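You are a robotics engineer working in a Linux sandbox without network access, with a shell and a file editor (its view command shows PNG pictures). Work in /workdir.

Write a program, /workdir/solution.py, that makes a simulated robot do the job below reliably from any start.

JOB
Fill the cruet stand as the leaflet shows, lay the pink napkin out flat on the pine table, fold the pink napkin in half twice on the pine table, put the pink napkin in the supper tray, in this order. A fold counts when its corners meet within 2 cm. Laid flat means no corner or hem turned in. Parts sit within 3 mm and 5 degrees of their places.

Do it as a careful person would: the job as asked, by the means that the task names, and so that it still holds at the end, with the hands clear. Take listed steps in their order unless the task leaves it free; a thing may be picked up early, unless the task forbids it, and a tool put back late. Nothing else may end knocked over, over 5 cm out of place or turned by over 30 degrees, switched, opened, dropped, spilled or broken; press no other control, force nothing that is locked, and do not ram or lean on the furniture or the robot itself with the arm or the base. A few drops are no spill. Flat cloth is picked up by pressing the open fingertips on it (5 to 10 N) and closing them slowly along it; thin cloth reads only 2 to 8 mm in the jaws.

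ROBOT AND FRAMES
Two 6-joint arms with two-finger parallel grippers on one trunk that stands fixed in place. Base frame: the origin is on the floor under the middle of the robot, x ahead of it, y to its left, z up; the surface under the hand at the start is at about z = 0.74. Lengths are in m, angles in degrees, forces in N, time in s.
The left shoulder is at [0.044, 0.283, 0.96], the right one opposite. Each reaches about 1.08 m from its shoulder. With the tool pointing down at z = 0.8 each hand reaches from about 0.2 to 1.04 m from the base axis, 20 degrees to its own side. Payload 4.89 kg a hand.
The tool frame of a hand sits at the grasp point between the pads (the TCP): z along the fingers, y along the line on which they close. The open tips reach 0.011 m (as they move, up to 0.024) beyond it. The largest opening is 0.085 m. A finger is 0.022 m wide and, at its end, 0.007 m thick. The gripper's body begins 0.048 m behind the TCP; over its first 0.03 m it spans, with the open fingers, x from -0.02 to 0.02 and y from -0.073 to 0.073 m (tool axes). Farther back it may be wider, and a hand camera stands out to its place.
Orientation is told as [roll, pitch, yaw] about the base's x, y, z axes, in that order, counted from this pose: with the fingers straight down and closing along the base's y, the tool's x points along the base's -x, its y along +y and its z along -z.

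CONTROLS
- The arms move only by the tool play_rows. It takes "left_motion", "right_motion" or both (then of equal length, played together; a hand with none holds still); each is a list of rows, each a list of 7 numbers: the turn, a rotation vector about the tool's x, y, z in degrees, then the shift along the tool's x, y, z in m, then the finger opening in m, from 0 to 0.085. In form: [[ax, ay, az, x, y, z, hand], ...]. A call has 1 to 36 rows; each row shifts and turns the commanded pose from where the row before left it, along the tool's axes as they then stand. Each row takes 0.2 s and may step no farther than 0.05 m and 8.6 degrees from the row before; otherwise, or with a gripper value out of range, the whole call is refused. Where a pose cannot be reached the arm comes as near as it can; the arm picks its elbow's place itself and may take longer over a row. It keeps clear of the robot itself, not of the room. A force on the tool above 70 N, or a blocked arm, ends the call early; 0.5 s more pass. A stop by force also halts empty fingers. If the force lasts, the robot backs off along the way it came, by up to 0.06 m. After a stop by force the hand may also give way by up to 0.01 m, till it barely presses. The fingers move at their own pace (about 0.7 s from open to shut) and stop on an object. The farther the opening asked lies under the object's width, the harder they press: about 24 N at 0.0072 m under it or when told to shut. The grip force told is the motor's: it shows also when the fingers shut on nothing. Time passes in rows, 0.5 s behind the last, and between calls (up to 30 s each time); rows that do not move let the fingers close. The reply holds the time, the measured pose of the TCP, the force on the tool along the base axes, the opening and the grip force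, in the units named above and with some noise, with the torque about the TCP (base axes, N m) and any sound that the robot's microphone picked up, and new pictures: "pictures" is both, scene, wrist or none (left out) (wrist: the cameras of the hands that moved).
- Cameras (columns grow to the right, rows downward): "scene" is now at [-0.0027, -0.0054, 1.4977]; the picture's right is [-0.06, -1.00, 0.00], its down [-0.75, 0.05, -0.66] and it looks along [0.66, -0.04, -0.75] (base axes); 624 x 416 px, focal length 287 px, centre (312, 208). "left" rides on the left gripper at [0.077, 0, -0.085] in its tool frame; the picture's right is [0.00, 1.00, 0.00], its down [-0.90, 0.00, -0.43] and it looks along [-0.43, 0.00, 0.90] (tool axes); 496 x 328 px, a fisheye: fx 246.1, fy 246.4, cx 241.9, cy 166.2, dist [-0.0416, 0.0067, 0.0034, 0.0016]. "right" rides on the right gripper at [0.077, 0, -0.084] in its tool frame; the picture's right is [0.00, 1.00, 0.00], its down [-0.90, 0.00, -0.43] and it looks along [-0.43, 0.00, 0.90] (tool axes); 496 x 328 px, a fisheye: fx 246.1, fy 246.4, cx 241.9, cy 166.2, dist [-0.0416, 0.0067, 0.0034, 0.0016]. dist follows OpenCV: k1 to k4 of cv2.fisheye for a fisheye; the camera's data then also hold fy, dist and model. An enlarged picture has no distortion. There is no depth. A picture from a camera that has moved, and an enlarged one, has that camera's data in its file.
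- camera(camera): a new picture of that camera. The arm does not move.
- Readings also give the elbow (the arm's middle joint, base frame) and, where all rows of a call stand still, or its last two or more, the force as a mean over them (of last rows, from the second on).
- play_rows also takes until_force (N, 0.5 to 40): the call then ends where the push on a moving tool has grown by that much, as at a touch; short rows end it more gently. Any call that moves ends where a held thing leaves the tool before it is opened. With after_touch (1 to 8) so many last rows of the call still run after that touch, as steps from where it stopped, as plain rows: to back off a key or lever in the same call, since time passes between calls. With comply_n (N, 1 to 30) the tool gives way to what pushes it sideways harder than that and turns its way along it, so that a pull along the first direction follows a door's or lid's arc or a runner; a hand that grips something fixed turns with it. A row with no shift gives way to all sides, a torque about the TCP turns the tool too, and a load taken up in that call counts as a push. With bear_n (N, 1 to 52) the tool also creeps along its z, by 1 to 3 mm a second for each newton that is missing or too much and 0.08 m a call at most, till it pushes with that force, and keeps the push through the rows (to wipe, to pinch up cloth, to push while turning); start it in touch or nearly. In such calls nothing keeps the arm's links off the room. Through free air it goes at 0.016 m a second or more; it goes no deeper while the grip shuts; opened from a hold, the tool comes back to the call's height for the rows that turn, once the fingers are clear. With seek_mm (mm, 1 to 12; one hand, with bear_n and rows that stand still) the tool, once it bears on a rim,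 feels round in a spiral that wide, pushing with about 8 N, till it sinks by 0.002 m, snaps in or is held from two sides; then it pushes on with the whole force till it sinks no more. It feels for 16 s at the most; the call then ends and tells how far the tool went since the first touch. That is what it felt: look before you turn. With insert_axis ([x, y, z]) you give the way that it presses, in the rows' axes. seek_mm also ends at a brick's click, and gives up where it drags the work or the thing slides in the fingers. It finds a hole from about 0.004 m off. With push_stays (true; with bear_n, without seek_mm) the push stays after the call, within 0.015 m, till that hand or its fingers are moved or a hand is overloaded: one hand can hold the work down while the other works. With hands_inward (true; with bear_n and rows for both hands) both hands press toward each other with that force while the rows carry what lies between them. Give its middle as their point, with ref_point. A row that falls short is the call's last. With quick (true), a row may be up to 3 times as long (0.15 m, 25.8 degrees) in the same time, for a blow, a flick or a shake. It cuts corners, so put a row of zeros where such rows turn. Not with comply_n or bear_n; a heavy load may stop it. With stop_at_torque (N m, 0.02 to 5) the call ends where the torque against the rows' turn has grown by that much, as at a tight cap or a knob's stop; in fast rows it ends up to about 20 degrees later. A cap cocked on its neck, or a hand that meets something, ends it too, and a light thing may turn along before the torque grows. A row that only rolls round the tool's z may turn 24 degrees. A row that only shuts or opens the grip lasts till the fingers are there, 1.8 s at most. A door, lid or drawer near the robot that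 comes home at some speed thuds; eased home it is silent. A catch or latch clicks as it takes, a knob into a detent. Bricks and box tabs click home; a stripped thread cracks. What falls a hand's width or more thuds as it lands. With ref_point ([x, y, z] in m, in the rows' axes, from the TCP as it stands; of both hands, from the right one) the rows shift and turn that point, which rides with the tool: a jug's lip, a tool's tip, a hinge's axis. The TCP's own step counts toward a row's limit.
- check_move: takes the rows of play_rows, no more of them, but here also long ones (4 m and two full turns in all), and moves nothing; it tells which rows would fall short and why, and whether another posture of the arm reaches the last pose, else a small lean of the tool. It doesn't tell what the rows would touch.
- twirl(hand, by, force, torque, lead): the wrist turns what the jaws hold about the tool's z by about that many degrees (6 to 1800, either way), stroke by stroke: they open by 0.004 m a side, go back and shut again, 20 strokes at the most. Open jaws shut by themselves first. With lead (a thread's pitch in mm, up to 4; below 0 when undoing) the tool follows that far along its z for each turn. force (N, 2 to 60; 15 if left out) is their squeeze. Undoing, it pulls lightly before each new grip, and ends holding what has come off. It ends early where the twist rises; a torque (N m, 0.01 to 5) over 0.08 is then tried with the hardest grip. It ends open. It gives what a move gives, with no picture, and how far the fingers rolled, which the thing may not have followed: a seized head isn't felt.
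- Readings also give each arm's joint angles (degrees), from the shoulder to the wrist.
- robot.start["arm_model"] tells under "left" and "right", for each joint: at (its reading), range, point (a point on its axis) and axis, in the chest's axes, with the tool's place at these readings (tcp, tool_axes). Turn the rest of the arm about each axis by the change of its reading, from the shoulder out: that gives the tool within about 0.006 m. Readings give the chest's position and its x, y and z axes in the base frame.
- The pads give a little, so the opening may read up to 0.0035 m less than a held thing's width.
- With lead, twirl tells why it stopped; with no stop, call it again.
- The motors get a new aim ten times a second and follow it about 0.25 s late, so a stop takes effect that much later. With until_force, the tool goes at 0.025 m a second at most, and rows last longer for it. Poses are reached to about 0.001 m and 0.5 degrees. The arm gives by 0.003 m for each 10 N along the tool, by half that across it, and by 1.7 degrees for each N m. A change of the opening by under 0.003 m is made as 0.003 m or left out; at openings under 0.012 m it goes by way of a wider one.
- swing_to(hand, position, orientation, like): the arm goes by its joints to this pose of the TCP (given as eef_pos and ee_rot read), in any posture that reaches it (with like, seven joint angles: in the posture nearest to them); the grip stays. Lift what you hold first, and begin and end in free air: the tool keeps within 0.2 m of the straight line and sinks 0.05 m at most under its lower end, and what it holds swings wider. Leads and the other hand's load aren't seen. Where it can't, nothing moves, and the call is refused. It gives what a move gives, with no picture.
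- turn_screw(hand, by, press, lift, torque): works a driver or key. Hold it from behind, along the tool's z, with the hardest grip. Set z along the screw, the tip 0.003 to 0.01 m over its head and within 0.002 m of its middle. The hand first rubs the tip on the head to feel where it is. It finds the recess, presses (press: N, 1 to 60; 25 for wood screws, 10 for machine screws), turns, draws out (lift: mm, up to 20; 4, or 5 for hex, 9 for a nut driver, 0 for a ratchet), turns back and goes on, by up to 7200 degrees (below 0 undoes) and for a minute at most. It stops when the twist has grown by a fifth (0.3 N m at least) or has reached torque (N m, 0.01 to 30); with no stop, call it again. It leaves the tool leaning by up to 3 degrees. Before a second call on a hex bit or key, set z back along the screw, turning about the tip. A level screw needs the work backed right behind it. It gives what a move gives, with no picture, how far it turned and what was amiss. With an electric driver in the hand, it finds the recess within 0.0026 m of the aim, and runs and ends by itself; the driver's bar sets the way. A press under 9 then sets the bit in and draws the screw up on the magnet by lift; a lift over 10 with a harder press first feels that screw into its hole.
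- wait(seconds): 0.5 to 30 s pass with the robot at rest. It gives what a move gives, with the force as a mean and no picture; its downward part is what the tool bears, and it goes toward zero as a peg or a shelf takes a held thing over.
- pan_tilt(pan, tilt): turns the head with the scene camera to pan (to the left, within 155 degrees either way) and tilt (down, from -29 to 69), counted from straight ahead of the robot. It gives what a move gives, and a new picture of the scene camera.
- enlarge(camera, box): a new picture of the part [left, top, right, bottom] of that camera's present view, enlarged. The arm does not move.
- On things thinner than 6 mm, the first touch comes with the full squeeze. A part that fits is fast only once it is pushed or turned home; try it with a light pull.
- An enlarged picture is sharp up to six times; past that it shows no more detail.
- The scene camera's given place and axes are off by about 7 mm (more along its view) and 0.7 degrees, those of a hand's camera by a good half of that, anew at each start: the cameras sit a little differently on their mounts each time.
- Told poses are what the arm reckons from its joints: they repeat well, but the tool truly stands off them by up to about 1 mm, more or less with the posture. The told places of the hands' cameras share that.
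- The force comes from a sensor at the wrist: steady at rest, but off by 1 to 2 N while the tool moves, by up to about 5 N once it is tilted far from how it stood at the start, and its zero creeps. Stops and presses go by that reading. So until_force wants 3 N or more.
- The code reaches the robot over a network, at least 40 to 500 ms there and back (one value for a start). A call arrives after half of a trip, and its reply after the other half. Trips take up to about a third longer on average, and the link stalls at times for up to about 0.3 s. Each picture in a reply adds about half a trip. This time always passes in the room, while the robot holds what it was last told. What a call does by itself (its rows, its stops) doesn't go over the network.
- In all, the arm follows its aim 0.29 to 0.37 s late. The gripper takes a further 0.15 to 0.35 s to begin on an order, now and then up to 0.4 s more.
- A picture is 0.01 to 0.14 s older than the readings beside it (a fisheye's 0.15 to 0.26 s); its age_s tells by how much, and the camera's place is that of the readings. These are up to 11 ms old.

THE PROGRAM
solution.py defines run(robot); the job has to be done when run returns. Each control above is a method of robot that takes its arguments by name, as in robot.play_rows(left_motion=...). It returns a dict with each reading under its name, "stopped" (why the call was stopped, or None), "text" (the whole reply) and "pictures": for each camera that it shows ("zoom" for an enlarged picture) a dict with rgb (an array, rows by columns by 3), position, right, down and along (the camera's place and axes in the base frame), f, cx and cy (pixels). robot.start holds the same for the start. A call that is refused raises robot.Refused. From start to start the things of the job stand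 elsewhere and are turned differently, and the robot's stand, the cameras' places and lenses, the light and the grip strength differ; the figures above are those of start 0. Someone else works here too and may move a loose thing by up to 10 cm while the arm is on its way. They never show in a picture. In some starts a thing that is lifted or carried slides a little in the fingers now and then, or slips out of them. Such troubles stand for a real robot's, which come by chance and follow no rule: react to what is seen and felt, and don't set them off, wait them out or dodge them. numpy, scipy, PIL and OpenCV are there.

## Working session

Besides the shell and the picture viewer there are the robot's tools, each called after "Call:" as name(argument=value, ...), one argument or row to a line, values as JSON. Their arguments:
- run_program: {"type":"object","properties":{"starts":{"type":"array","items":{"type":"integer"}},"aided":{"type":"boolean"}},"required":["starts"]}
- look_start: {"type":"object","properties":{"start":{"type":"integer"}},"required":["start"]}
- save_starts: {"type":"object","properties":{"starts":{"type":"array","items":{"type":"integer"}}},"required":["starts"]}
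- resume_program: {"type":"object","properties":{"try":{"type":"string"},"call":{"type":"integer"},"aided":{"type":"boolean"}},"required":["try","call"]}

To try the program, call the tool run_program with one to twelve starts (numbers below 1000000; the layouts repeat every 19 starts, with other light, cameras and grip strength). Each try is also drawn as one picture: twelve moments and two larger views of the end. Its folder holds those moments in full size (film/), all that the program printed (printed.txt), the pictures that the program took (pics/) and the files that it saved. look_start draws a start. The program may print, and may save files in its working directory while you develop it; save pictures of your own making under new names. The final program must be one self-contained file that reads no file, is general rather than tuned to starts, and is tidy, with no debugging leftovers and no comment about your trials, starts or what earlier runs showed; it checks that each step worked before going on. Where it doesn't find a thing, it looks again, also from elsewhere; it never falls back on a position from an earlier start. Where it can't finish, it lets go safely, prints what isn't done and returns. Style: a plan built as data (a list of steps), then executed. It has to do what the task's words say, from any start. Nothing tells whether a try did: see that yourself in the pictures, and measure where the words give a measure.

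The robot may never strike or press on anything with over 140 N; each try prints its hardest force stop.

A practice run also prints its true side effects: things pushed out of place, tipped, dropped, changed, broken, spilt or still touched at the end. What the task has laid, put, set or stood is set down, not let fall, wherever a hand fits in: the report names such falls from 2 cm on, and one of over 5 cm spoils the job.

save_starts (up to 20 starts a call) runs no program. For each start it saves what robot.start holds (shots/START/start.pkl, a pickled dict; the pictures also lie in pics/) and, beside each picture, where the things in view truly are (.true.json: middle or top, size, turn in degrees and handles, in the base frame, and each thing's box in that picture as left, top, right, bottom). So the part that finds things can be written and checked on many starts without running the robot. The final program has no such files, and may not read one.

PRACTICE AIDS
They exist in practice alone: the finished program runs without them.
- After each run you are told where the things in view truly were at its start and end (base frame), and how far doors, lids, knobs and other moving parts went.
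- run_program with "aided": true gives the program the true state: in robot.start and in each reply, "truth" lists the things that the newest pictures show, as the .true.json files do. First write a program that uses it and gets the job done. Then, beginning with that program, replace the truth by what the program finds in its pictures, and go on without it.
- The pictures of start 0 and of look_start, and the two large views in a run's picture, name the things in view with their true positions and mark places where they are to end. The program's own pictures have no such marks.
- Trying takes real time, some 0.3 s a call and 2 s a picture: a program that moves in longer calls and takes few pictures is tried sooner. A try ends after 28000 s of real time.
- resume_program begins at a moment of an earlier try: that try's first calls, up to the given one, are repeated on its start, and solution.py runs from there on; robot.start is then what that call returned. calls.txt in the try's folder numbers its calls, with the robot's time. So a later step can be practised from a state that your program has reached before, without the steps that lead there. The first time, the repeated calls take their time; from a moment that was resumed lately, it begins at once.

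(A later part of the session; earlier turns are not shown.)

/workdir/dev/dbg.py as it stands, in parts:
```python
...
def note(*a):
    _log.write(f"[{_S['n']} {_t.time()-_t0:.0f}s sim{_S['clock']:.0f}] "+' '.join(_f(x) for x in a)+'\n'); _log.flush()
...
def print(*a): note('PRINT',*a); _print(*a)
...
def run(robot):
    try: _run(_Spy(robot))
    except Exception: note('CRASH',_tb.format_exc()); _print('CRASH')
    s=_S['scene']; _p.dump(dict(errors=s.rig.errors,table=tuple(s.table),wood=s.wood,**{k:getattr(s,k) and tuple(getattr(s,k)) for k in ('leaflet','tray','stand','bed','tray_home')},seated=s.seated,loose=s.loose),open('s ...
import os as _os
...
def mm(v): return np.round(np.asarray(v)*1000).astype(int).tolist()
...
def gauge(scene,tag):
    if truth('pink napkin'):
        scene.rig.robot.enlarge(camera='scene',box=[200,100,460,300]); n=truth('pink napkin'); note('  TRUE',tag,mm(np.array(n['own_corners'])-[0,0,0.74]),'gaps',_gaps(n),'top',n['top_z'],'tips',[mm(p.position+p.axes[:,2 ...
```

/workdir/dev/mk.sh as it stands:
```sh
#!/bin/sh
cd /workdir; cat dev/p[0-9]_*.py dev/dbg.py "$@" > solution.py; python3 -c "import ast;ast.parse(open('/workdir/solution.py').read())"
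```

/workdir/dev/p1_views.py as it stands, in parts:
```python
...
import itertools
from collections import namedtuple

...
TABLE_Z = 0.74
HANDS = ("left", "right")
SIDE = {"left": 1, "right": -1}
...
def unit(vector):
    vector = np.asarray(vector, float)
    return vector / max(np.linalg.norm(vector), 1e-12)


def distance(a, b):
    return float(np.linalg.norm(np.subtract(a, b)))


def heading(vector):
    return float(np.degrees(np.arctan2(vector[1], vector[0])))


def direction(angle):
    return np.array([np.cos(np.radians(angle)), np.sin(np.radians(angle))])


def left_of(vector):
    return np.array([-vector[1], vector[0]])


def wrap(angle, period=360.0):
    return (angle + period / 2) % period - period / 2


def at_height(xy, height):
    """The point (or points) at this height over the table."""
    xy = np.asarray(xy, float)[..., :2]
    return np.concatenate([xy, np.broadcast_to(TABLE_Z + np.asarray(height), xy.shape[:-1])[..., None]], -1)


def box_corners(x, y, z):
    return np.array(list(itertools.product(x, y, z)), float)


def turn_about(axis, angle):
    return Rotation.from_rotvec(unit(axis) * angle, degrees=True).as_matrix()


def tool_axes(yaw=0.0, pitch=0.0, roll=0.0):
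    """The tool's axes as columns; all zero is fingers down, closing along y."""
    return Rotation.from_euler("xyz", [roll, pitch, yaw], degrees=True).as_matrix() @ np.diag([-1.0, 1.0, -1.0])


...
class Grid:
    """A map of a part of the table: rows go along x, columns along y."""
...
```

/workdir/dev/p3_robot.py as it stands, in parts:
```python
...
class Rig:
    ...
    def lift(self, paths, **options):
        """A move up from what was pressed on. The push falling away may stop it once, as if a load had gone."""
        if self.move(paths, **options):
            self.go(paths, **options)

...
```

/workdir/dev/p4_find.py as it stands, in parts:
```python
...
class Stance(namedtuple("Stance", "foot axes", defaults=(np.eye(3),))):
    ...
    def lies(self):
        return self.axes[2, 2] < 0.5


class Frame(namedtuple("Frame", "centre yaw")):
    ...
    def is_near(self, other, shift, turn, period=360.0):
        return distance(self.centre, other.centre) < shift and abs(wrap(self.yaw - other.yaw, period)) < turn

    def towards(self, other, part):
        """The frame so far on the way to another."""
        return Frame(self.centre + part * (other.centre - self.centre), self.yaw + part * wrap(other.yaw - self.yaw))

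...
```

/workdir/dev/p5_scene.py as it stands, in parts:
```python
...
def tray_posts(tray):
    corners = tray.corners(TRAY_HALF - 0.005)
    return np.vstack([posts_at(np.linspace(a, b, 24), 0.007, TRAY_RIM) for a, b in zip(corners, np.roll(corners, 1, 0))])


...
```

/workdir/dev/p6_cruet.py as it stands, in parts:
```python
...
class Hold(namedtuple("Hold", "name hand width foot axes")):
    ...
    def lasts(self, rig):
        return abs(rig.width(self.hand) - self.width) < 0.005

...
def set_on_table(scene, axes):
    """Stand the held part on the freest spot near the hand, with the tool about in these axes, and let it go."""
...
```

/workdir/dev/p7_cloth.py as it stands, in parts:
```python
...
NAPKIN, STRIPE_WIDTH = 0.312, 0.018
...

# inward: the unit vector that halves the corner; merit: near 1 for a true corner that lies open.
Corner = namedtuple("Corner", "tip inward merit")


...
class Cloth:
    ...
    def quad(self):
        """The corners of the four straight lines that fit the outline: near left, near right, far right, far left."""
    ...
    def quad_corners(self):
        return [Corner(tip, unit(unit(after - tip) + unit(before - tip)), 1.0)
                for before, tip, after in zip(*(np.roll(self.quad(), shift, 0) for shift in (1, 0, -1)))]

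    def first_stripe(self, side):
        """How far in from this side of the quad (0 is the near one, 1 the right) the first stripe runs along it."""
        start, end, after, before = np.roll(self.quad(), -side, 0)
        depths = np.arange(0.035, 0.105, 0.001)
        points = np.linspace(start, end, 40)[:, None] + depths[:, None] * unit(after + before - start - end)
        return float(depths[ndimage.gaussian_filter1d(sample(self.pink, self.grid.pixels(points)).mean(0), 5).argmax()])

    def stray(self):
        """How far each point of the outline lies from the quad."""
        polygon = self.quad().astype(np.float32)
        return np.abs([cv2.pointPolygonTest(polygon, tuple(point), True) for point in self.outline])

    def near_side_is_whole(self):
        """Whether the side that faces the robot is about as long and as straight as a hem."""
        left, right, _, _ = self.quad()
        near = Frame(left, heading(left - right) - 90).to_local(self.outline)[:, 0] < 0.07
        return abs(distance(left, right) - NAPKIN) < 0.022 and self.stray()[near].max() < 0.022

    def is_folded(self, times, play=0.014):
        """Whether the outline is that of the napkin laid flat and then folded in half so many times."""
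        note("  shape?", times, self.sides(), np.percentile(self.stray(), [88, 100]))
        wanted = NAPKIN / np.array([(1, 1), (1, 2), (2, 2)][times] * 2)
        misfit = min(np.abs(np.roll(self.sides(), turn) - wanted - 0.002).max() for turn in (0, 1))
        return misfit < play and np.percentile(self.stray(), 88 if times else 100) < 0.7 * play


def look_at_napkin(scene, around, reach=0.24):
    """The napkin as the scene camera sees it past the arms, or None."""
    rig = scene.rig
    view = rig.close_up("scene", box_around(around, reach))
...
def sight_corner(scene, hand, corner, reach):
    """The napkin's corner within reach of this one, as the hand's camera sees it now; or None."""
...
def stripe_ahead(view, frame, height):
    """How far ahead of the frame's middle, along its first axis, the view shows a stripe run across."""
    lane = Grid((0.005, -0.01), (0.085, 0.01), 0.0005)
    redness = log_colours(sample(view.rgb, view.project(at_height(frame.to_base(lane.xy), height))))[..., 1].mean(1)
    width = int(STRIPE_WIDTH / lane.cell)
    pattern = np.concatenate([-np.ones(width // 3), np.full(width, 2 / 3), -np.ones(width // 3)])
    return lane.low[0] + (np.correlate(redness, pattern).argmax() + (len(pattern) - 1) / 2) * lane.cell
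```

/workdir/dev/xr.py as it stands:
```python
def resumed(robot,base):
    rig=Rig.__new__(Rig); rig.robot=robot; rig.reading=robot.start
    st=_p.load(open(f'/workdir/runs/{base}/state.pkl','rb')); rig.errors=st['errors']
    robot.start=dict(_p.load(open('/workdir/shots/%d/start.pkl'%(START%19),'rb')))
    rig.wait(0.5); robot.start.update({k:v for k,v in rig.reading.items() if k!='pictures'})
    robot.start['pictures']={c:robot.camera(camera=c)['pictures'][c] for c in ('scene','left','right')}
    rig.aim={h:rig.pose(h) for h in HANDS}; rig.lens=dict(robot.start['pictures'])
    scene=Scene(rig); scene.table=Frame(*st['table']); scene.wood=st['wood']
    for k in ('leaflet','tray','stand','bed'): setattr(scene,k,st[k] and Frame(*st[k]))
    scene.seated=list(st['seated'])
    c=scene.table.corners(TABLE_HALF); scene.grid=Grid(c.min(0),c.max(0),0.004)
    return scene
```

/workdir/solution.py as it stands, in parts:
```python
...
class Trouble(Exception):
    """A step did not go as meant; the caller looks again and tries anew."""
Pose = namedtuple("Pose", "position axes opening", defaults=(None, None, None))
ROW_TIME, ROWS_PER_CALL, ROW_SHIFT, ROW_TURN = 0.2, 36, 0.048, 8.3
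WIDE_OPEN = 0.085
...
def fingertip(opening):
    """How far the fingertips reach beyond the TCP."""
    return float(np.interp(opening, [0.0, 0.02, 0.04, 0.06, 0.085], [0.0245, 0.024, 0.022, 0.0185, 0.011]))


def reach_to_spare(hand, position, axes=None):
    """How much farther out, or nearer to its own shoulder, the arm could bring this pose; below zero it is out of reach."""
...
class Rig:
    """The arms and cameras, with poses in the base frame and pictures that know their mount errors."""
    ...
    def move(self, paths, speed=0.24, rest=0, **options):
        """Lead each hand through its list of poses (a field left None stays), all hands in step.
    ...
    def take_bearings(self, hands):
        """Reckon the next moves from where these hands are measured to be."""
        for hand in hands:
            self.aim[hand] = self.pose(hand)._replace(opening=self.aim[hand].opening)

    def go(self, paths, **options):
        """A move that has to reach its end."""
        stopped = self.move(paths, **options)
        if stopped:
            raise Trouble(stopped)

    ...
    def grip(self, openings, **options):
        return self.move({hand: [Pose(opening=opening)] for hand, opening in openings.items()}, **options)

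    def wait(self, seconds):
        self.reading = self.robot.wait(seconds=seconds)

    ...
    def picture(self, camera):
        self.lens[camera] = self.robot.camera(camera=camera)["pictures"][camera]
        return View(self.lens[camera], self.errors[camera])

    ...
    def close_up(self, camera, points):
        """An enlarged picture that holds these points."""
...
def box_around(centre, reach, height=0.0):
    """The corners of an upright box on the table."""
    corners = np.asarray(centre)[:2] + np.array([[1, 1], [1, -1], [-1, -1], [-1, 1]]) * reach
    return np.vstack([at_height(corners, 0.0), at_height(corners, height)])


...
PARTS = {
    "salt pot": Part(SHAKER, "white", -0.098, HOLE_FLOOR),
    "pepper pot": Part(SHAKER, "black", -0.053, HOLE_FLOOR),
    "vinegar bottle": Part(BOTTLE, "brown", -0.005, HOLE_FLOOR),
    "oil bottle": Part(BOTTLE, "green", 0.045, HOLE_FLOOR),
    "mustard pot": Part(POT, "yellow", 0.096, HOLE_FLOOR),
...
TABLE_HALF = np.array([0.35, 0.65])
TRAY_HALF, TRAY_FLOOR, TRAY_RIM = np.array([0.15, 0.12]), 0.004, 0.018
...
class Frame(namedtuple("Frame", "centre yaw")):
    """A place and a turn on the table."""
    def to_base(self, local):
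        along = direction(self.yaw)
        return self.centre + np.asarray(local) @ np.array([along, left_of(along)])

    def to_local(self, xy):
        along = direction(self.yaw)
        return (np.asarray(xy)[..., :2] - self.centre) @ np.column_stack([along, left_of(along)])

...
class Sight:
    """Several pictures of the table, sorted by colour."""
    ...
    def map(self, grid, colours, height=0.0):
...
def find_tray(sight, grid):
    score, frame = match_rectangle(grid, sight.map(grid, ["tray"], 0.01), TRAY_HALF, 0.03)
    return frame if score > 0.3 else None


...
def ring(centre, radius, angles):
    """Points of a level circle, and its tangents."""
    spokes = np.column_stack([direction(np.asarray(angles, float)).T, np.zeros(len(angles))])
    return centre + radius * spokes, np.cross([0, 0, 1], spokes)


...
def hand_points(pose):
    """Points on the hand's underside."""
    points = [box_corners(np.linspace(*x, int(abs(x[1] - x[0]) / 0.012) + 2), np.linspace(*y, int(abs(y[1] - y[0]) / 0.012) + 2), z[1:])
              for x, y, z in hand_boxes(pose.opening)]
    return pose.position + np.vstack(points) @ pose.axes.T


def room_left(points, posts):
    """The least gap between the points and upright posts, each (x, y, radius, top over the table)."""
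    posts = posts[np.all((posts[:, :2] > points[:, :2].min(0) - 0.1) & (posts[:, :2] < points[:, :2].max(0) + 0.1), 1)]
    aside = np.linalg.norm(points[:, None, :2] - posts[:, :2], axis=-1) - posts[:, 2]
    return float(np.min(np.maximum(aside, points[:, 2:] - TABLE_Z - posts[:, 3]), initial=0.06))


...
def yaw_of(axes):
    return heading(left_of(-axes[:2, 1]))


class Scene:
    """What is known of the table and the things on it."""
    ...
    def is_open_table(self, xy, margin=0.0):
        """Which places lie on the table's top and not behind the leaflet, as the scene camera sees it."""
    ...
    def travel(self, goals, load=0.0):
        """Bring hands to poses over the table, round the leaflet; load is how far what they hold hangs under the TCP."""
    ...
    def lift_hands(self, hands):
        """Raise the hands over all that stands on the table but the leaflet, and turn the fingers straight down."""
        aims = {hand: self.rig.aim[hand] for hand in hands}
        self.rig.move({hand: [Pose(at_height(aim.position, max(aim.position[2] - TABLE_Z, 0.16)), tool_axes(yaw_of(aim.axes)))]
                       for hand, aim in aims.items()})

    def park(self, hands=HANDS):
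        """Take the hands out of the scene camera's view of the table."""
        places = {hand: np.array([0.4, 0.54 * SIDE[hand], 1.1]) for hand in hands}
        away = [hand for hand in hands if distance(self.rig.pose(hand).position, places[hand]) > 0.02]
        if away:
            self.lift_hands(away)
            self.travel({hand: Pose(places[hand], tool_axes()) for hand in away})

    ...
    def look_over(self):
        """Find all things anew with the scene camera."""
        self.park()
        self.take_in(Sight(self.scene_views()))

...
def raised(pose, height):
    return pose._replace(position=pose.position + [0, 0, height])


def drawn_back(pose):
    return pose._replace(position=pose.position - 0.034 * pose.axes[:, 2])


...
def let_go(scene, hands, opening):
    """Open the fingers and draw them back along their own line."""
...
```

View /workdir/tmp/m.png

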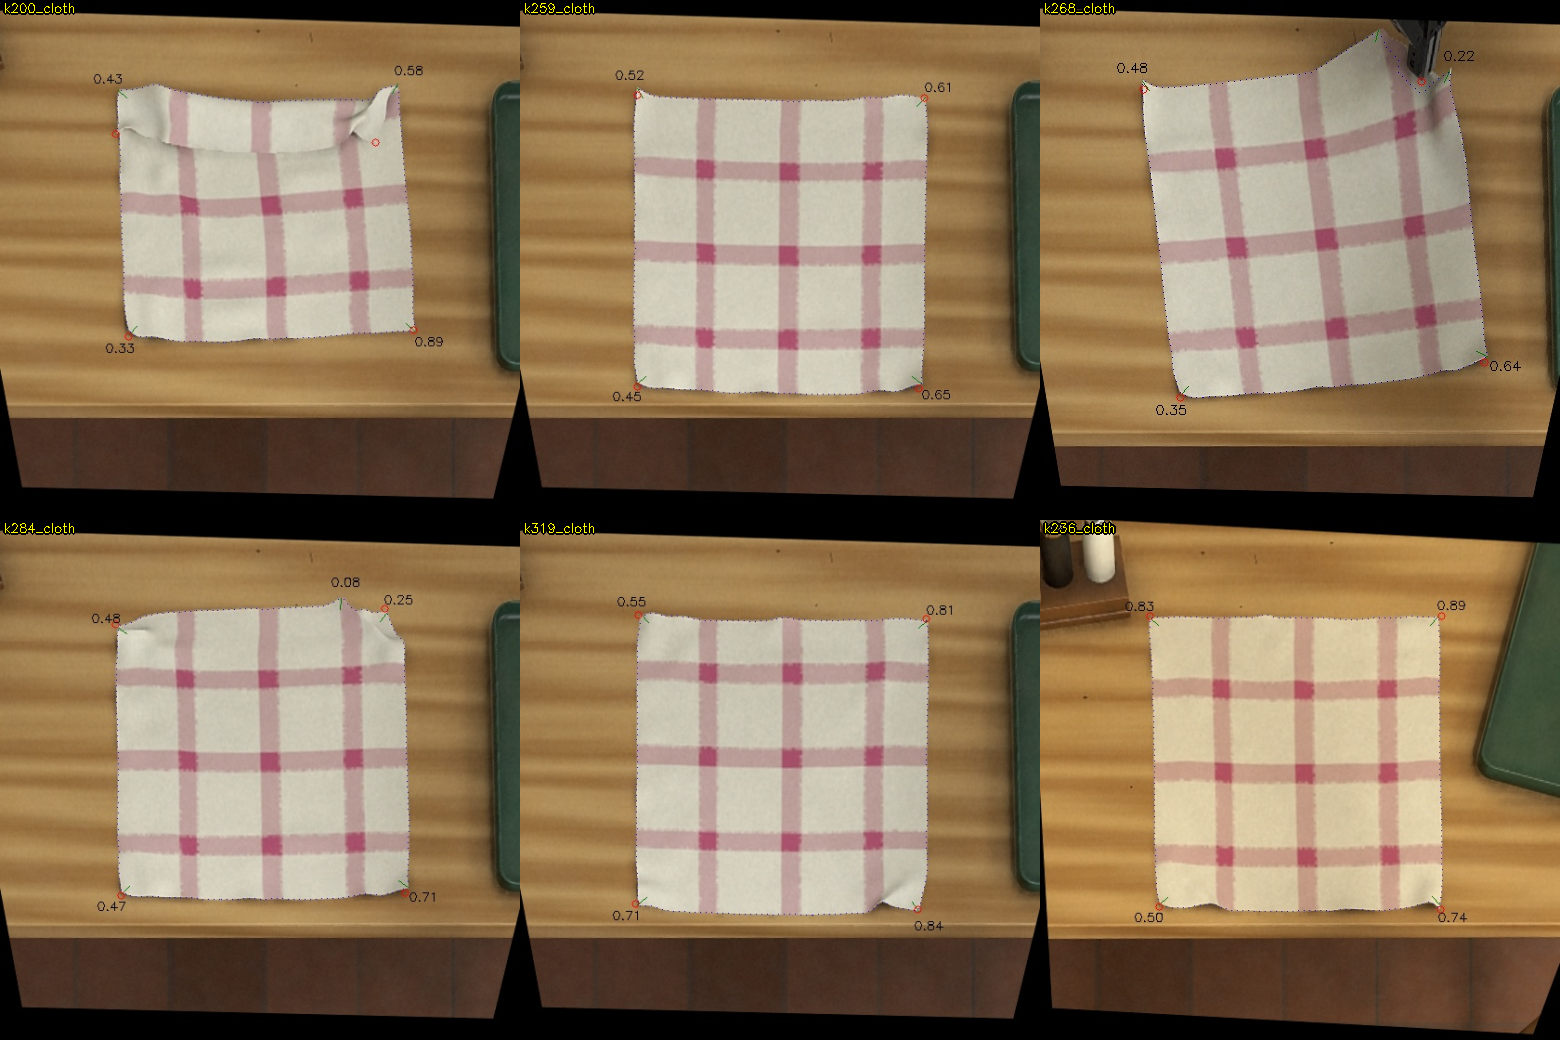

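```bash
cd /workdir; python3 - <<'E'
def sub(f,a,b):
    s=open(f).read(); assert s.count(a)==1,(f,a,s.count(a)); open(f,'w').write(s.replace(a,b))
sub('dev/p7_cloth.py','''        note("  shape?", times, self.sides(), np.percentile(self.stray(), [88, 100]))
        wanted = NAPKIN / np.array([(1, 1), (1, 2), (2, 2)][times] * 2)
        misfit = min(np.abs(np.roll(self.sides(), turn) - wanted - 0.002).max() for turn in (0, 1))
        return misfit < play and np.percentile(self.stray(), 88 if times else 100) < 0.7 * play
''','''        wanted = NAPKIN / np.array([(1, 1), (1, 2), (2, 2)][times] * 2)
        misfit = min(np.abs(np.roll(self.sides(), turn) - wanted - 0.002).max() for turn in (0, 1))
        turned_in = max(np.linalg.norm(self.outline - tip, axis=1).min() for tip in self.quad())
        note("  shape?", times, mm(self.sides()), mm(np.percentile(self.stray(), [88, 100])), mm(turned_in))
        if times:
            return misfit < play and np.percentile(self.stray(), 88) < 0.7 * play
        return misfit < play and self.stray().max() < play and turned_in < 0.8 * play
''')
E
cat > dev/p8_napkin.py <<'E'


# ---------------------------------------------------------------- taking hold of the napkin

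PRESS_FORCE, EMPTY_JAWS = 8, 0.0008
OVERHANG, BITE = 0.021, 0.025
HANG_HEIGHT = 0.325


class Spoilt(Trouble):
    """The napkin does not lie as an earlier step should have left it."""


def tips_at(xy, height, axes, opening=0.0):
    """The pose with the fingertips at this height over the table."""
    return Pose(at_height(xy, height) - axes[:, 2] * fingertip(opening), axes, opening)


def across_edge(hand, splay=0.0):
    """The axes with which the fingers close along x and the hand's camera is on the outside; splay tips the wrist outwards."""
    return turn_about([1, 0, 0], -splay * SIDE[hand]) @ tool_axes(-90 * SIDE[hand])


def posed(frame, place, height, axes, lean=0.0, opening=0.0):
    """The fingertips at this place of the frame, with axes that turn with it; lean tips the hand along its first axis."""
    return tips_at(frame.to_base(place), height, turn_about([0, 0, 1], frame.yaw) @ turn_about([0, 1, 0], lean) @ axes, opening)


def in_step(stations):
    return {hand: [station[hand] for station in stations] for hand in stations[0]}


def hem_frame(left, right):
    """The frame in the middle between two points, with its first axis away from one who has them to the left and right."""
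    return Frame((left[:2] + right[:2]) / 2, heading(left - right) - 90)


def steepest_lean(scene, poses_at, leans):
    """The first of these leans at which the hands are in reach and clear of the things on the table."""
    posts = scene.posts(cloth=False)
    for lean in leans:
        if all(reach_to_spare(hand, drawn_back(pose).position, pose.axes) > 0.006
               and room_left(hand_points(pose._replace(opening=max(pose.opening, 0.025))), posts) > 0.008
               for hand, pose in poses_at(lean).items()):
            return lean
    return leans[-1]


def check_held(rig, hands):
    note("  held", [(hand, rig.width(hand)) for hand in hands])
    for hand in hands:
        if rig.width(hand) < EMPTY_JAWS:
            raise Trouble(f"the {hand} hand does not hold the napkin")


def pinch_pose(scene, hand, xy, closing, opening, turn):
    """The pose just over a pinch, the way round that leaves the most room; turn is how the hand will turn afterwards."""
    posts = scene.posts(cloth=False)
    other = scene.rig.aim[HANDS[hand == "left"]].position

    def merit(pose):
        yaws = np.array([0.0, turn]) + yaw_of(pose.axes)
        camera_away = pose.axes[:, 0] @ unit(pose.position - other)
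        return (min(room_left(hand_points(pose), posts), 0.015) + 0.002 * camera_away
                - 0.001 * max(np.abs(yaws + 10).max() - 135, 0))

    return max((tips_at(xy, 0.007, tool_axes(yaw), opening) for yaw in wrap(heading(closing) + np.array([90, -90]))), key=merit)


def pinch(scene, hand, corner, outward):
    """Press the open fingertips on a corner and close them along it. Returns the axes that make the corner point outward."""
    rig = scene.rig
    for opening, force in ((0.042, 11), (0.048, 14), (0.054, 17)):
        def over(corner):
            turn = wrap(heading(outward) - heading(-corner.inward))
            return pinch_pose(scene, hand, corner.tip + (0.016 + opening / 2) * corner.inward, corner.inward, opening, turn), turn

        scene.travel({hand: raised(over(corner)[0], 0.09)})
        seen = sight_corner(scene, hand, corner, 0.03)
        if seen is None and corner.merit > OPEN_CORNER:
            raise Trouble("the napkin's corner is not where it was")
        corner = seen or corner
        pose, turn = over(corner)
        rig.go({hand: [raised(pose, 0.06), pose]}, speed=0.12)
        rig.move({hand: [Pose()] * 6}, bear_n=force)
        start = rig.aim[hand].position
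        closing = [Pose(start + np.append(corner.inward, 0) * (opening - gap) / 4, None, gap) for gap in np.linspace(opening, 0.007, 6)]
        rig.move({hand: closing}, rest=1, bear_n=force)
        rig.grip({hand: 0.0})
        rig.lift({hand: [Pose(at_height(rig.aim[hand].position, 0.05))]}, speed=0.06)
        note("  pinch", hand, opening, rig.width(hand))
        if rig.width(hand) > EMPTY_JAWS + 0.0004:
            return turn_about([0, 0, 1], turn) @ pose.axes
        rig.let_go([hand], 0.04)
    raise Trouble("the fingers got no hold of the napkin's corner")


def slide(scene, fingers, start, goal, marks=None, level=0.0):
    """Press fingertips on a flat thing and move it as a whole from one frame to another.

    fingers gives each hand's place, axes and opening in the frame; marks, two pairs of a hand and a corner
    of the napkin, by which the start is first set right; level, the height of what is pressed.
    """
    rig = scene.rig

    def poses(part, height):
        return {hand: posed(start.towards(goal, part), place, level + height, axes, opening=opening)
                for hand, (place, axes, opening) in fingers.items()}

    scene.travel(poses(0, 0.07))
    if marks:
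        seen = [sight_corner(scene, hand, corner, 0.02) for hand, corner in marks]
        if not any(seen):
            raise Trouble("the napkin is not where it was")
        expected = hem_frame(*(corner.tip for _, corner in marks))
        found = hem_frame(*((sighted or corner).tip for sighted, (_, corner) in zip(seen, marks)))
        start = Frame(found.to_base(expected.to_local(start.centre)), start.yaw + found.yaw - expected.yaw)
    rig.go(in_step([poses(0, 0.025)]), speed=0.12)
    if rig.move(in_step([poses(0, 0.009)]), until_force=8):
        raise Trouble("the fingertips met something in their way")
    rig.move({hand: [Pose()] * 6 for hand in fingers}, bear_n=PRESS_FORCE)
    sunk = {hand: rig.aim[hand].position[2] - pose.position[2] for hand, pose in poses(0, 0.0).items()}
    way = max(distance(poses(0, 0)[hand].position, poses(1, 0)[hand].position) for hand in fingers)
    count = int(np.clip(max(way / 0.012, abs(wrap(goal.yaw - start.yaw)) / 5), 2, ROWS_PER_CALL - 2))
    rig.go(in_step([{hand: raised(pose, sunk[hand]) for hand, pose in poses(part, 0.0).items()}
                    for part in np.arange(1, count + 1) / count]), rest=1, bear_n=PRESS_FORCE)
    rig.lift(in_step([poses(1, 0.06)]))


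def scoop_poses(bed, places, axes, lean, depth, height, opening):
    """The hands at their places along the table's edge, with the outer fingertip so far in from it and so high."""
    inner = direction(-lean) * opening / 2
    return {hand: posed(bed, [depth + inner[0], place], height + inner[1], axes[hand], lean, opening) for hand, place in places.items()}


def scoop(scene, places, axes, inset=None):
    """Take what hangs over the table's edge by its two faces; with an inset, so far in from its sides as the hands see them."""
    rig, bed = scene.rig, scene.bed
    lean = steepest_lean(scene, lambda lean: scoop_poses(bed, places, axes, lean, 0.0, 0.06, WIDE_OPEN), (-30, -26, -22, -18))

    def poses(depth, height, opening=WIDE_OPEN):
        return scoop_poses(bed, places, axes, lean, depth, height, opening)

    scene.travel(poses(-0.025, 0.05))
    for hand in places if inset else ():
        side = Corner(bed.to_base([0.0, places[hand] + inset * SIDE[hand]]), direction(bed.yaw - 45 * SIDE[hand]), 0.0)
        side = sight_corner(scene, hand, side, 0.02)
        if side is None:
            raise Trouble("the napkin does not hang over the table's edge")
        places = {**places, hand: bed.to_local(side.tip)[1] - inset * SIDE[hand]}
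    rig.go(in_step([poses(-0.03, -0.01), poses(-0.022, -0.032)]), speed=0.1)
    rig.go(in_step([poses(-0.004, -0.032), poses(-0.004, 0.002), poses(0.002, 0.006)]
                   + [poses(0.002, 0.006, opening) for opening in np.linspace(WIDE_OPEN, 0.008, 9)[1:]]), speed=0.05)
    rig.go(in_step([poses(0.002, 0.006, 0.0)]), rest=4)
    gauge(scene, f"scooped {lean}")
    check_held(rig, places)


def slide_hem_over_edge(scene, left, right):
    fingers = {hand: ([0.04, (distance(left.tip, right.tip) / 2 - 0.035) * SIDE[hand]], across_edge(hand), 0.0) for hand in HANDS}
    goal = Frame(scene.bed.to_base([-OVERHANG, 0.0]), scene.bed.yaw)
    slide(scene, fingers, hem_frame(left.tip, right.tip), goal, list(zip(HANDS, (left, right))))


def scoop_both_ends(scene, width):
    """Take the end of this width that hangs over the edge in both hands. Returns their axes and their inset from its sides."""
    inset, splay = (0.032, 0) if width > 0.22 else (0.018, 9)
    axes = {hand: across_edge(hand, splay) for hand in HANDS}
    scoop(scene, {hand: (width / 2 - inset) * SIDE[hand] for hand in HANDS}, axes, inset)
    return axes, inset


def draw_onto_bed(scene, hands):
    """Bring what these hands hold aloft of the napkin down on the bed, so that the rest of it trails onto the table."""
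    rig = scene.rig
    middle = np.mean([rig.tips(hand) for hand in hands], 0)
    stations = [at_height(scene.bed.to_base([depth, 0.0]), height) for depth, height in ((0.03, max(middle[2] - TABLE_Z, 0.1)), (0.1, 0.1), (0.28, 0.03))]
    rig.move({hand: [Pose(rig.aim[hand].position + station - middle) for station in stations] for hand in hands}, speed=0.15)


# ---------------------------------------------------------------- the bed: the napkin's place at the table's near edge

BED_DEPTH, ROOM_WANTED = NAPKIN + 0.018, 0.024


def choose_bed(scene):
    """The stretch of the table's near edge with the most room for the napkin and the hands, and how much that is."""
    posts = scene.posts(cloth=False)
    sheet = box_corners(np.linspace(0, BED_DEPTH, 21), np.linspace(-NAPKIN / 2, NAPKIN / 2, 21), [0])[:, :2]
    places, axes = {hand: 0.125 * SIDE[hand] for hand in HANDS}, {hand: across_edge(hand) for hand in HANDS}
    options = []
    for across in np.arange(-0.2, 0.201, 0.01):
        bed = Frame(scene.table.to_base([-TABLE_HALF[0], scene.table.to_local([0.5, across])[1]]), scene.table.yaw)
        scooping = scoop_poses(bed, places, axes, -22, -0.032, 0.0, WIDE_OPEN)
        if all(reach_to_spare(hand, pose.position, pose.axes) > 0.008 for hand, pose in scooping.items()):
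            laying = [posed(bed, [BED_DEPTH - BITE, places[hand]], 0.016, axes[hand], 20, 0.025) for hand in HANDS]
            room = room_left(np.vstack([at_height(bed.to_base(sheet), 0.0), *map(hand_points, laying)]), posts)
            options.append((min(room, 0.04) + 0.2 * room - 0.08 * abs(across), room, bed))
    if not options:
        raise Trouble("the table's near edge is out of reach")
    _, room, bed = max(options, key=lambda option: option[0])
    return bed, room


def tray_hand(scene):
    return HANDS[int(scene.tray.centre[1] < 0)]


def tray_has_moved(scene):
    """Look at the tray once more, past the arm that is over it."""
    known = scene.tray
    sight = Sight([scene.rig.close_up("scene", box_around(known.centre, 0.28))])
    scene.tray = find_tray(sight, Grid.around(known.centre, 0.32, 0.004), known) or known
    return scene.tray is not known


def shift_tray(scene, goal):
    """Slide the empty tray to this frame with the fingertips on its floor."""
    hand, start = tray_hand(scene), scene.tray
    scene.travel({hand: posed(start, [0.0, 0.0], 0.08, tool_axes(), opening=0.07)})
    if tray_has_moved(scene):
        raise Trouble("the tray is not where it was")
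    scene.tray_home = scene.tray_home or start
    slide(scene, {hand: ([0.0, 0.0], tool_axes(), 0.07)}, start, Frame(goal.centre, start.yaw + wrap(goal.yaw - start.yaw, 180)), level=TRAY_FLOOR)
    scene.look_over("stand", "tray")
    note("  tray slid", scene.tray, goal)
    if not scene.tray.is_near(goal, 0.02, 12, 180):
        raise Trouble("the tray has not followed the fingers")


def make_room(scene):
    """Choose the bed; where the tray leaves too little room for it, slide the tray aside for the time being."""
    scene.look_over("stand", "tray")
    tray, aside = scene.tray, SIDE[tray_hand(scene)] * left_of(direction(scene.table.yaw))
    options = []
    for shift in (0.0, 0.06, 0.09, 0.12):
        scene.tray = Frame(tray.centre + shift * aside, tray.yaw)
        if not shift or scene.is_open_table(scene.tray.corners(TRAY_HALF)).all():
            bed, room = choose_bed(scene)
            options.append((min(room, ROOM_WANTED) - 0.05 * shift - 0.003 * (shift > 0), bed, scene.tray, room))
    _, scene.bed, goal, room = max(options, key=lambda option: option[0])
    note("  bed", scene.bed, room, goal.centre - tray.centre)
    scene.tray = tray
    if distance(goal.centre, tray.centre) > 0:
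        shift_tray(scene, goal)


def put_tray_back(scene):
    if scene.tray_home:
        scene.look_over("stand", "tray")
        shift_tray(scene, scene.tray_home)
        scene.tray_home = None


def find_napkin(scene):
    """Take the hands aside and look for the napkin on its bed, else all over the table."""
    scene.lift_hands(HANDS)
    scene.travel({hand: Pose(at_height(scene.bed.to_base([0.08, 0.38 * SIDE[hand]]), 0.22), tool_axes(-45 * SIDE[hand])) for hand in HANDS})
    around = scene.bed.to_base([NAPKIN / 2, 0.0])
    cloth = look_at_napkin(scene, around)
    if cloth is None or np.abs(cloth.outline - around).max() > 0.23:
        scene.look_over("stand", "tray", "napkin")
        cloth = look_at_napkin(scene, scene.cloth.mean(0))
    if cloth is None:
        raise Trouble("the napkin is not in sight")
    return cloth


def find_folded(scene, times):
    cloth = find_napkin(scene)
    if not cloth.is_folded(times):
        raise Spoilt(f"the napkin does not lie {('flat', 'folded in half', 'folded in four')[times]}")
    return cloth


# ---------------------------------------------------------------- laying the napkin out

HANDS_APART = 0.225


def pair_merit(cloth, left, right):
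    """How likely two corners are to be the ends of one hem that lies open, and to lie well for the hands."""
    span = distance(left.tip, right.tip)
    if not 0.08 < span < NAPKIN + 0.02:
        return -1.0
    hem = hem_frame(left.tip, right.tip)
    depth = hem.to_local(cloth.outline)[:, 0]
    uncrossed = direction(hem.yaw)[0]
    whole = span > NAPKIN - 0.014 and min(left.merit, right.merit) > OPEN_CORNER
    return (left.merit + right.merit + span + 1.5 * whole - 8 * min(depth.max(), -depth.min())
            + 0.6 * uncrossed + 0.4 * uncrossed * np.sign(depth.mean()) - 3 * max(-uncrossed - 0.1, 0.0))


def corners_on_table(scene, cloth):
    corners = [corner for corner in cloth.corners if scene.bed.to_local(corner.tip + 0.03 * corner.inward)[0] > -0.005]
    if len(corners) < 2:
        raise Trouble("the napkin shows no two corners")
    return corners


def pinch_pair(scene, cloth, left, right):
    """Pinch two corners, drawing the first one away if the other hand needs the room. Returns the axes for hanging."""
    rig = scene.rig
    way = -np.sign(hem_frame(left.tip, right.tip).to_local(cloth.centre)[0])
    outwards = {hand: unit([way, SIDE[hand]]) for hand in HANDS}
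    corners = {"left": left, "right": right}
    first, second = sorted(HANDS, key=lambda hand: -corners[hand].merit)
    axes = {first: pinch(scene, first, corners[first], outwards[first])}
    apart = corners[first].tip - corners[second].tip
    outward = unit(unit(apart) + [0, SIDE[first] * np.clip((0.26 - np.linalg.norm(apart)) / 0.06, 0.0, 1.0)])
    goal = corners[second].tip + max(HANDS_APART, np.linalg.norm(apart) - 0.04) * outward
    rig.go({first: [tips_at(goal, 0.035, axes[first])]}, speed=0.1)
    check_held(rig, [first])
    cloth = look_at_napkin(scene, cloth.centre, 0.22)
    others = [corner for corner in (cloth.corners if cloth else []) if distance(corner.tip + 0.03 * corner.inward, goal) > 0.15]
    corner = max(others, default=corners[second], key=lambda corner: corner.merit - 8 * distance(corner.tip, corners[second].tip))
    axes[second] = pinch(scene, second, corner, outwards[second])
    return axes


def hang_and_sweep(scene, axes, leans, opening):
    """Lift the napkin by two corners, draw the hem taut, and pull it onto the bed over the table's edge, which smooths it."""
    rig, bed = scene.rig, scene.bed
    tips = [rig.tips(hand) for hand in HANDS]
    hem = hem_frame(*tips)
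    span, depth = np.clip(distance(*tips) - 0.01, 0.17, NAPKIN - 0.08), float(np.clip(bed.to_local(hem.centre)[0], 0.04, 0.2))

    def poses(depth, height, lean=0.0):
        return {hand: posed(bed, [depth, span / 2 * SIDE[hand]], height, axes[hand], lean) for hand in HANDS}

    halfway = hem.towards(Frame(bed.to_base([depth, 0.0]), bed.yaw), 0.5)
    turning = {hand: tips_at(halfway.to_base([0.0, span / 2 * SIDE[hand]]), 0.1, halfway_between(rig.aim[hand].axes, pose.axes))
               for hand, pose in poses(depth, 0.16).items()}
    rig.go(in_step([turning, poses(depth, 0.16), poses(0.06, HANG_HEIGHT)]), speed=0.18)
    check_held(rig, HANDS)
    span = NAPKIN
    rig.move(in_step([poses(0.06, HANG_HEIGHT)]), speed=0.01, until_force=3)
    span = distance(*map(rig.tips, HANDS)) - 0.005
    note("  taut", span)
    check_held(rig, HANDS)
    end = BED_DEPTH - BITE
    lean = steepest_lean(scene, lambda lean: poses(end, 0.016, lean), leans)
    rig.go(in_step([poses(0.06, HANG_HEIGHT), poses(-0.02, HANG_HEIGHT), poses(-0.02, 0.13)]), speed=0.18)
    rig.go(in_step([poses(0.05, 0.085), poses(0.13, 0.05, lean / 2), poses(end - 0.03, 0.03, lean), poses(end, 0.016, lean)]), speed=0.12)
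    check_held(rig, HANDS)
    note("  lean", lean)
    rig.let_go(HANDS, opening)


def spread_once(scene, cloth):
    """One round of lifting the napkin by its near hem, or else by its best two corners, and laying it down."""
    if cloth.near_side_is_whole():
        left, right = cloth.quad_corners()[:2]
    else:
        left, right = max(itertools.permutations(corners_on_table(scene, cloth), 2), key=lambda pair: pair_merit(cloth, *pair))
    hem, width = hem_frame(left.tip, right.tip), distance(left.tip, right.tip)
    note("  pair", left, right, pair_merit(cloth, left, right))
    square = all(corner.merit > OPEN_CORNER and corner.inward @ direction(hem.yaw - 45 * SIDE[hand]) > 0.9
                 for hand, corner in zip(HANDS, (left, right)))
    if square and width > 0.23 and abs(wrap(hem.yaw - scene.bed.yaw)) < 50:
        slide_hem_over_edge(scene, left, right)
        axes, _ = scoop_both_ends(scene, width)
        hang_and_sweep(scene, axes, (40, 30, 20, 10), 0.02)
    else:
        hang_and_sweep(scene, pinch_pair(scene, cloth, left, right), (20, 10, 0), 0.05)


def shake_out(scene, cloth):
    """Lift the napkin by the tip of a fold alone, so that its layers fall apart, and lay it down again."""
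    rig = scene.rig
    corner = min(corners_on_table(scene, cloth), key=lambda corner: corner.merit + corner.inward @ unit(corner.tip - cloth.centre))
    hand = HANDS[int(scene.bed.to_local(corner.tip)[1] < 0)]
    axes = pinch(scene, hand, corner, direction(scene.bed.yaw))
    rig.go({hand: [tips_at(cloth.centre, 0.2, axes), tips_at(scene.bed.to_base([0.06, 0.0]), 0.38, axes)]}, speed=0.18, rest=5)
    check_held(rig, [hand])
    draw_onto_bed(scene, [hand])
    rig.let_go([hand], 0.05)


def spread_napkin(scene):
    cloth = find_napkin(scene)
    for _ in range(5):
        if cloth.is_folded(0):
            return
        (shake_out if cloth.is_folded(1, 0.03) or cloth.is_folded(2, 0.025) else spread_once)(scene, cloth)
        cloth = find_napkin(scene)
    if not cloth.is_folded(0):
        raise Trouble("the napkin does not lie flat")


# ---------------------------------------------------------------- folding

PULL_BACK, MEETING, SPRING_BACK = 0.05, 0.004, 0.002

# How the held end comes down on the other: how far short of its goal, how high, and what share of the last lean.
DESCENT = ((0.13, 0.12, 0.35), (0.063, 0.08, 0.8), (0.026, 0.04, 1.0))


def bite_of(scene, hand, stripe, layers):
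    """How much of the napkin's end the fingers have taken, told by how far ahead of them its first stripe lies."""
    fingertips = Frame(scene.rig.tips(hand)[:2], scene.bed.yaw)
    return stripe - stripe_ahead(scene.rig.picture(hand), fingertips, 0.0025 * layers)


def fold_over(scene, width, lengths, stripe, layers):
    """Take the end that hangs over the edge and lay it on the far one.

    lengths are those of the left and right side; stripe is how far from that end the first stripe runs.
    """
    rig, bed = scene.rig, scene.bed
    axes, inset = scoop_both_ends(scene, width)
    bites = np.array([bite_of(scene, hand, stripe, layers) for hand in HANDS])
    note("  bites", bites, stripe)
    bites = np.clip(bites, 0.015, 0.036)
    across = np.array([bed.to_local(rig.tips(hand))[1] for hand in HANDS])
    outwards = inset * np.array([SIDE[hand] for hand in HANDS])
    far = np.column_stack([np.array(lengths) - bites - PULL_BACK, across + outwards])

    def poses(depths, height, lean, shift=0.0):
        return {hand: posed(bed, [depth, place + shift], height, axes[hand], lean) for hand, depth, place in zip(HANDS, depths, across)}

    def over_goal(short, height, lean):
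        return poses(far[:, 0] - bites + SPRING_BACK - short, height, lean, np.mean(far[:, 1] - outwards - across))

    def far_corners():
        check_held(rig, HANDS)
        expected = [Corner(bed.to_base(place), -direction(bed.yaw + 45 * SIDE[hand]), 0.0) for hand, place in zip(HANDS, far)]
        return np.array([bed.to_local((sight_corner(scene, hand, corner, 0.03) or corner).tip) for hand, corner in zip(HANDS, expected)])

    lean = steepest_lean(scene, lambda lean: over_goal(-0.01, 0.016, lean), (45, 38, 30, 20))
    rig.go(in_step([poses([-PULL_BACK] * 2, 0.03, 0), poses([0.0] * 2, 0.075, 0)]), speed=0.1)
    lead = np.zeros(2)
    for _ in range(3):
        short, height, share = DESCENT[0]
        rig.go(in_step([over_goal(short, height, share * lean)]), speed=0.1, rest=2)
        far = far_corners()
        rig.go(in_step([over_goal(short - lead, height, share * lean) for short, height, share in DESCENT[1:]]
                       + [over_goal(0.0, 0.016, lean)]), speed=0.08, rest=2)
        gaps = np.maximum(far_corners()[:, 0] - far[:, 0], 0.0)
        note("  lean", lean, "gaps", gaps)
        gauge(scene, "landed")
        if gaps.max() < MEETING:
            break
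        lead += np.maximum(gaps - 0.001, 0.0)
        far[:, 0] += gaps
        rig.go(in_step([over_goal(short, height, share * lean) for short, height, share in DESCENT[:0:-1]]), speed=0.1)
    rig.let_go(HANDS, 0.016 + 0.004 * layers)
    if gaps.max() > 3 * MEETING:
        raise Spoilt("the corners of the fold do not meet")


def first_fold(scene):
    cloth = find_folded(scene, 0)
    width, right, _, left = cloth.sides()
    slide_hem_over_edge(scene, *cloth.quad_corners()[:2])
    fold_over(scene, width, (left, right), cloth.first_stripe(0), 1)
    find_folded(scene, 1)


def second_fold(scene):
    """Turn the folded napkin till one end hangs over the edge, and fold that end over."""
    bed, cloth = scene.bed, find_folded(scene, 1)
    corners, tips, sides = cloth.quad_corners(), cloth.quad(), cloth.sides()
    half = max(sides[0] + sides[2], sides[1] + sides[3]) / 4
    if sides[0] > sides[1]:
        near, far = HANDS if bed.centre[1] > 0 else HANDS[::-1]
        along, stripe = SIDE[near] * (tips[1] + tips[2] - tips[0] - tips[3]), cloth.first_stripe(2 + SIDE[near])
        marks = list(zip(HANDS, corners[:2]))
        scene.open_way = direction(bed.yaw + 45 * SIDE[near])
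    else:
        near, far = HANDS
        along, stripe = tips[2] + tips[3] - tips[0] - tips[1], cloth.first_stripe(0)
        marks = [(near, corners[0]), (far, corners[2])]
    fingers = {near: ([0.04 - half, 0.0], tool_axes(0), 0.0), far: ([half - 0.04, 0.0], tool_axes(90 * SIDE[near]), 0.0)}
    slide(scene, fingers, Frame(tips.mean(0), heading(along)), Frame(bed.to_base([half - OVERHANG, 0.0]), bed.yaw), marks)
    gauge(scene, "turned")
    fold_over(scene, NAPKIN / 2, (2 * half, 2 * half), stripe, 2)
    find_folded(scene, 2)


# ---------------------------------------------------------------- into the tray

CORNER_OVERHANG = 0.034

# How the napkin is laid down while it hangs from its open corner: the fingertips' place along
# the tray's diagonal, their height over its floor, and the hand's lean.
LAYING = ((0.15, 0.225, 0), (0.11, 0.18, -10), (0.04, 0.115, -25), (-0.03, 0.055, -40), (-0.075, 0.016, -40))


def turn_corner_to_edge(scene):
    """Slide the folded napkin till its four corners hang over the edge together. Returns their place along the edge."""
    bed, hand, cloth = scene.bed, tray_hand(scene), find_folded(scene, 2)
    centre = cloth.quad().mean(0)
    corners = cloth.quad_corners()
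    index = int(np.argmax(cloth.quad() @ scene.open_way))
    half = distance(centre, corners[index].tip)
    posts = np.vstack([scene.posts(cloth=False), tray_posts(scene.tray_home or scene.tray)])

    def room(across):
        berth = ring(at_height(bed.to_base([half - CORNER_OVERHANG, across]), 0.0), half, np.arange(-90, 91, 10))[0]
        return min(room_left(berth, posts), 0.03) + 0.01 * across * SIDE[hand]

    start = Frame(centre, heading(centre - corners[index].tip))
    across = max(SIDE[hand] * np.arange(-0.1, 0.041, 0.01), key=room)
    goal = Frame(bed.to_base([half - CORNER_OVERHANG, across]), bed.yaw)
    depth, place = bed.to_local(corners[index].tip)
    note("  corner", depth, place, across, room(across))
    if abs(depth + CORNER_OVERHANG) < 0.008 and start.is_near(goal, 0.03, 12):
        return place
    marks = [(hand, corners[(index + turn) % 4]) for turn in (1, 3)]
    slide(scene, {hand: ([0.0, 0.0], tool_axes(-45 * np.sign(start.yaw)), WIDE_OPEN)}, start, goal, marks, 0.004)
    scene.open_way = -direction(bed.yaw)
    gauge(scene, "slid")
    return across


def laying_path(scene, hand, axes):
    """The poses that lay the hanging napkin square into the tray, along the diagonal that the arm reaches best."""
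    posts = scene.posts(cloth=False)

    def path(turn, least_lean):
        diagonal = Frame(scene.tray.centre, wrap(scene.tray.yaw, 90) + turn)
        return [posed(diagonal, [along, 0.0], TRAY_FLOOR + height, axes, min(lean, least_lean)) for along, height, lean in LAYING]

    def merit(poses):
        return min(0.008, *(min(reach_to_spare(hand, pose.position, pose.axes), room_left(hand_points(pose), posts)) for pose in poses))

    return max((path(turn * SIDE[hand], least_lean) for least_lean in (0, -12, -25) for turn in (-45, 45)), key=merit)


def lies_in_tray(scene):
    scene.look_over("tray")
    cloth = look_at_napkin(scene, scene.tray.centre)
    if cloth is not None:
        note("  in tray", mm(scene.tray.to_local(cloth.centre)), mm(TRAY_HALF - np.abs(scene.tray.to_local(cloth.outline)).max(0)))
    return cloth is not None and cloth.is_folded(2, 0.024) and np.all(np.abs(scene.tray.to_local(cloth.outline)) < TRAY_HALF + 0.005)


def put_in_tray(scene):
    """Take the folded napkin by all four corners, and lay it into the tray."""
    rig, bed, hand = scene.rig, scene.bed, tray_hand(scene)
    place, axes = turn_corner_to_edge(scene), across_edge(hand)
    scoop(scene, {hand: place}, {hand: axes})
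    rig.go({hand: [posed(bed, [0.0, place], 0.06, axes, -20), posed(bed, [0.08, place], 0.23, axes)]}, speed=0.12)
    for _ in range(3):
        check_held(rig, [hand])
        path = laying_path(scene, hand, axes)
        rig.go({hand: path[:1]}, speed=0.15, rest=3)
        if not tray_has_moved(scene):
            break
    check_held(rig, [hand])
    gauge(scene, "hanging")
    rig.go({hand: path[1:]}, speed=0.07, rest=1)
    gauge(scene, "laid")
    rig.let_go([hand], 0.028)
    if not lies_in_tray(scene):
        raise Spoilt("the napkin does not lie folded in the tray")
E
cat > dev/p9_plan.py <<'E'


# ---------------------------------------------------------------- the plan

# A step raises Trouble unless it sees that it has worked. It is then tried again; if the napkin is Spoilt, from FRESH_START on.
Step = namedtuple("Step", "words action arguments", defaults=((),))

FRESH_START = Step("make room for the napkin", make_room)
PLAN = [
    Step("look over the table", survey),
    *(Step(f"set the {name} in its place in the cruet stand", seat_part, (name,)) for name in PARTS),
    FRESH_START,
    Step("lay the napkin out flat", spread_napkin),
    Step("fold the napkin in half", first_fold),
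    Step("fold the napkin in half again", second_fold),
    Step("turn the napkin's open corner to the table's edge", turn_corner_to_edge),
    Step("put the tray back, if it was moved aside", put_tray_back),
    Step("put the napkin in the tray", put_in_tray),
]
TRIES = 6


def free_hands(scene):
    """Set down what the hands hold, and take them out of the way."""
    rig = scene.rig
    rig.take_bearings(HANDS)
    shut = [hand for hand in HANDS if rig.aim[hand].opening == 0]
    if scene.hold and scene.hold.lasts(rig):
        set_on_table(scene, rig.aim[scene.hold.hand].axes)
    elif shut:
        if scene.bed and any(rig.width(hand) > EMPTY_JAWS and rig.tips(hand)[2] > TABLE_Z + 0.05 for hand in shut):
            draw_onto_bed(scene, shut)
        rig.let_go(shut, min(max(map(rig.width, shut)) + 0.025, WIDE_OPEN))
    scene.hold = None
    scene.park()


def carry_out(scene, plan):
    """Execute the steps in their order. Returns those that are not done."""
    index, failures, troubled = 0, Counter(), False
    while index < len(plan) and max(failures.values(), default=0) < TRIES:
        step = plan[index]
        note("STEP", step.words)
        try:
            if troubled:
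                free_hands(scene)
            if troubled and index:
                scene.look_over("stand", "tray")
            step.action(scene, *step.arguments)
            index, troubled = index + 1, False
        except (Trouble, scene.rig.robot.Refused) as trouble:
            print(f"Could not {step.words}: {trouble}.")
            failures[step.words] += 1
            index, troubled = plan.index(FRESH_START) if isinstance(trouble, Spoilt) else index, True
    return plan[index:]


def run(robot):
    scene = Scene(Rig(robot))
    undone = carry_out(scene, PLAN)
    for tidy_up in (free_hands, put_tray_back):
        try:
            tidy_up(scene)
        except (Trouble, robot.Refused) as trouble:
            print(f"Could not tidy up: {trouble}.")
    print("Not done: " + "; ".join(step.words for step in undone) + "." if undone else "The job is done.")
E
python3 - <<'E'
def sub(f,a,b):
    s=open(f).read(); assert s.count(a)==1,(f,a,s.count(a)); open(f,'w').write(s.replace(a,b))
import os; os.chdir('/workdir')
sub('dev/p1_views.py','from collections import namedtuple','from collections import Counter, namedtuple')
sub('dev/p1_views.py','''def tool_axes(''','''def halfway_between(first, second):
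    return first @ Rotation.from_rotvec(Rotation.from_matrix(first.T @ second).as_rotvec() / 2).as_matrix()


def tool_axes(''')
sub('dev/p7_cloth.py','''# inward: the unit vector that halves the corner; merit: near 1 for a true corner that lies open.
Corner = namedtuple("Corner", "tip inward merit")
''','''# inward: the unit vector that halves the corner; merit: over OPEN_CORNER for a true corner that lies open.
Corner = namedtuple("Corner", "tip inward merit")
OPEN_CORNER = 0.45
''')
sub('dev/dbg.py','''seated=s.seated,loose=s.loose)''','''seated=s.seated,open_way=s.open_way,loose={k:tuple(v) for k,v in s.loose.items()})''')
sub('dev/xr.py','''    rig.wait(0.5);''','''    rig.reading=robot.wait(seconds=0.5);''')
sub('dev/xr.py','''    scene.seated=list(st['seated'])''','''    scene.seated=list(st['seated']); scene.open_way=st.get('open_way')''')
E
sh dev/mk.sh; python3 -m pyflakes solution.py 2>/dev/null | head -20 || true; which pyflakes pylint flake8
```

```text
which: no pyflakes in (/usr/local/sbin:/usr/local/bin:/usr/sbin:/usr/bin:/sbin:/bin)
which: no pylint in (/usr/local/sbin:/usr/local/bin:/usr/sbin:/usr/bin:/sbin:/bin)
which: no flake8 in (/usr/local/sbin:/usr/local/bin:/usr/sbin:/usr/bin:/sbin:/bin)
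```

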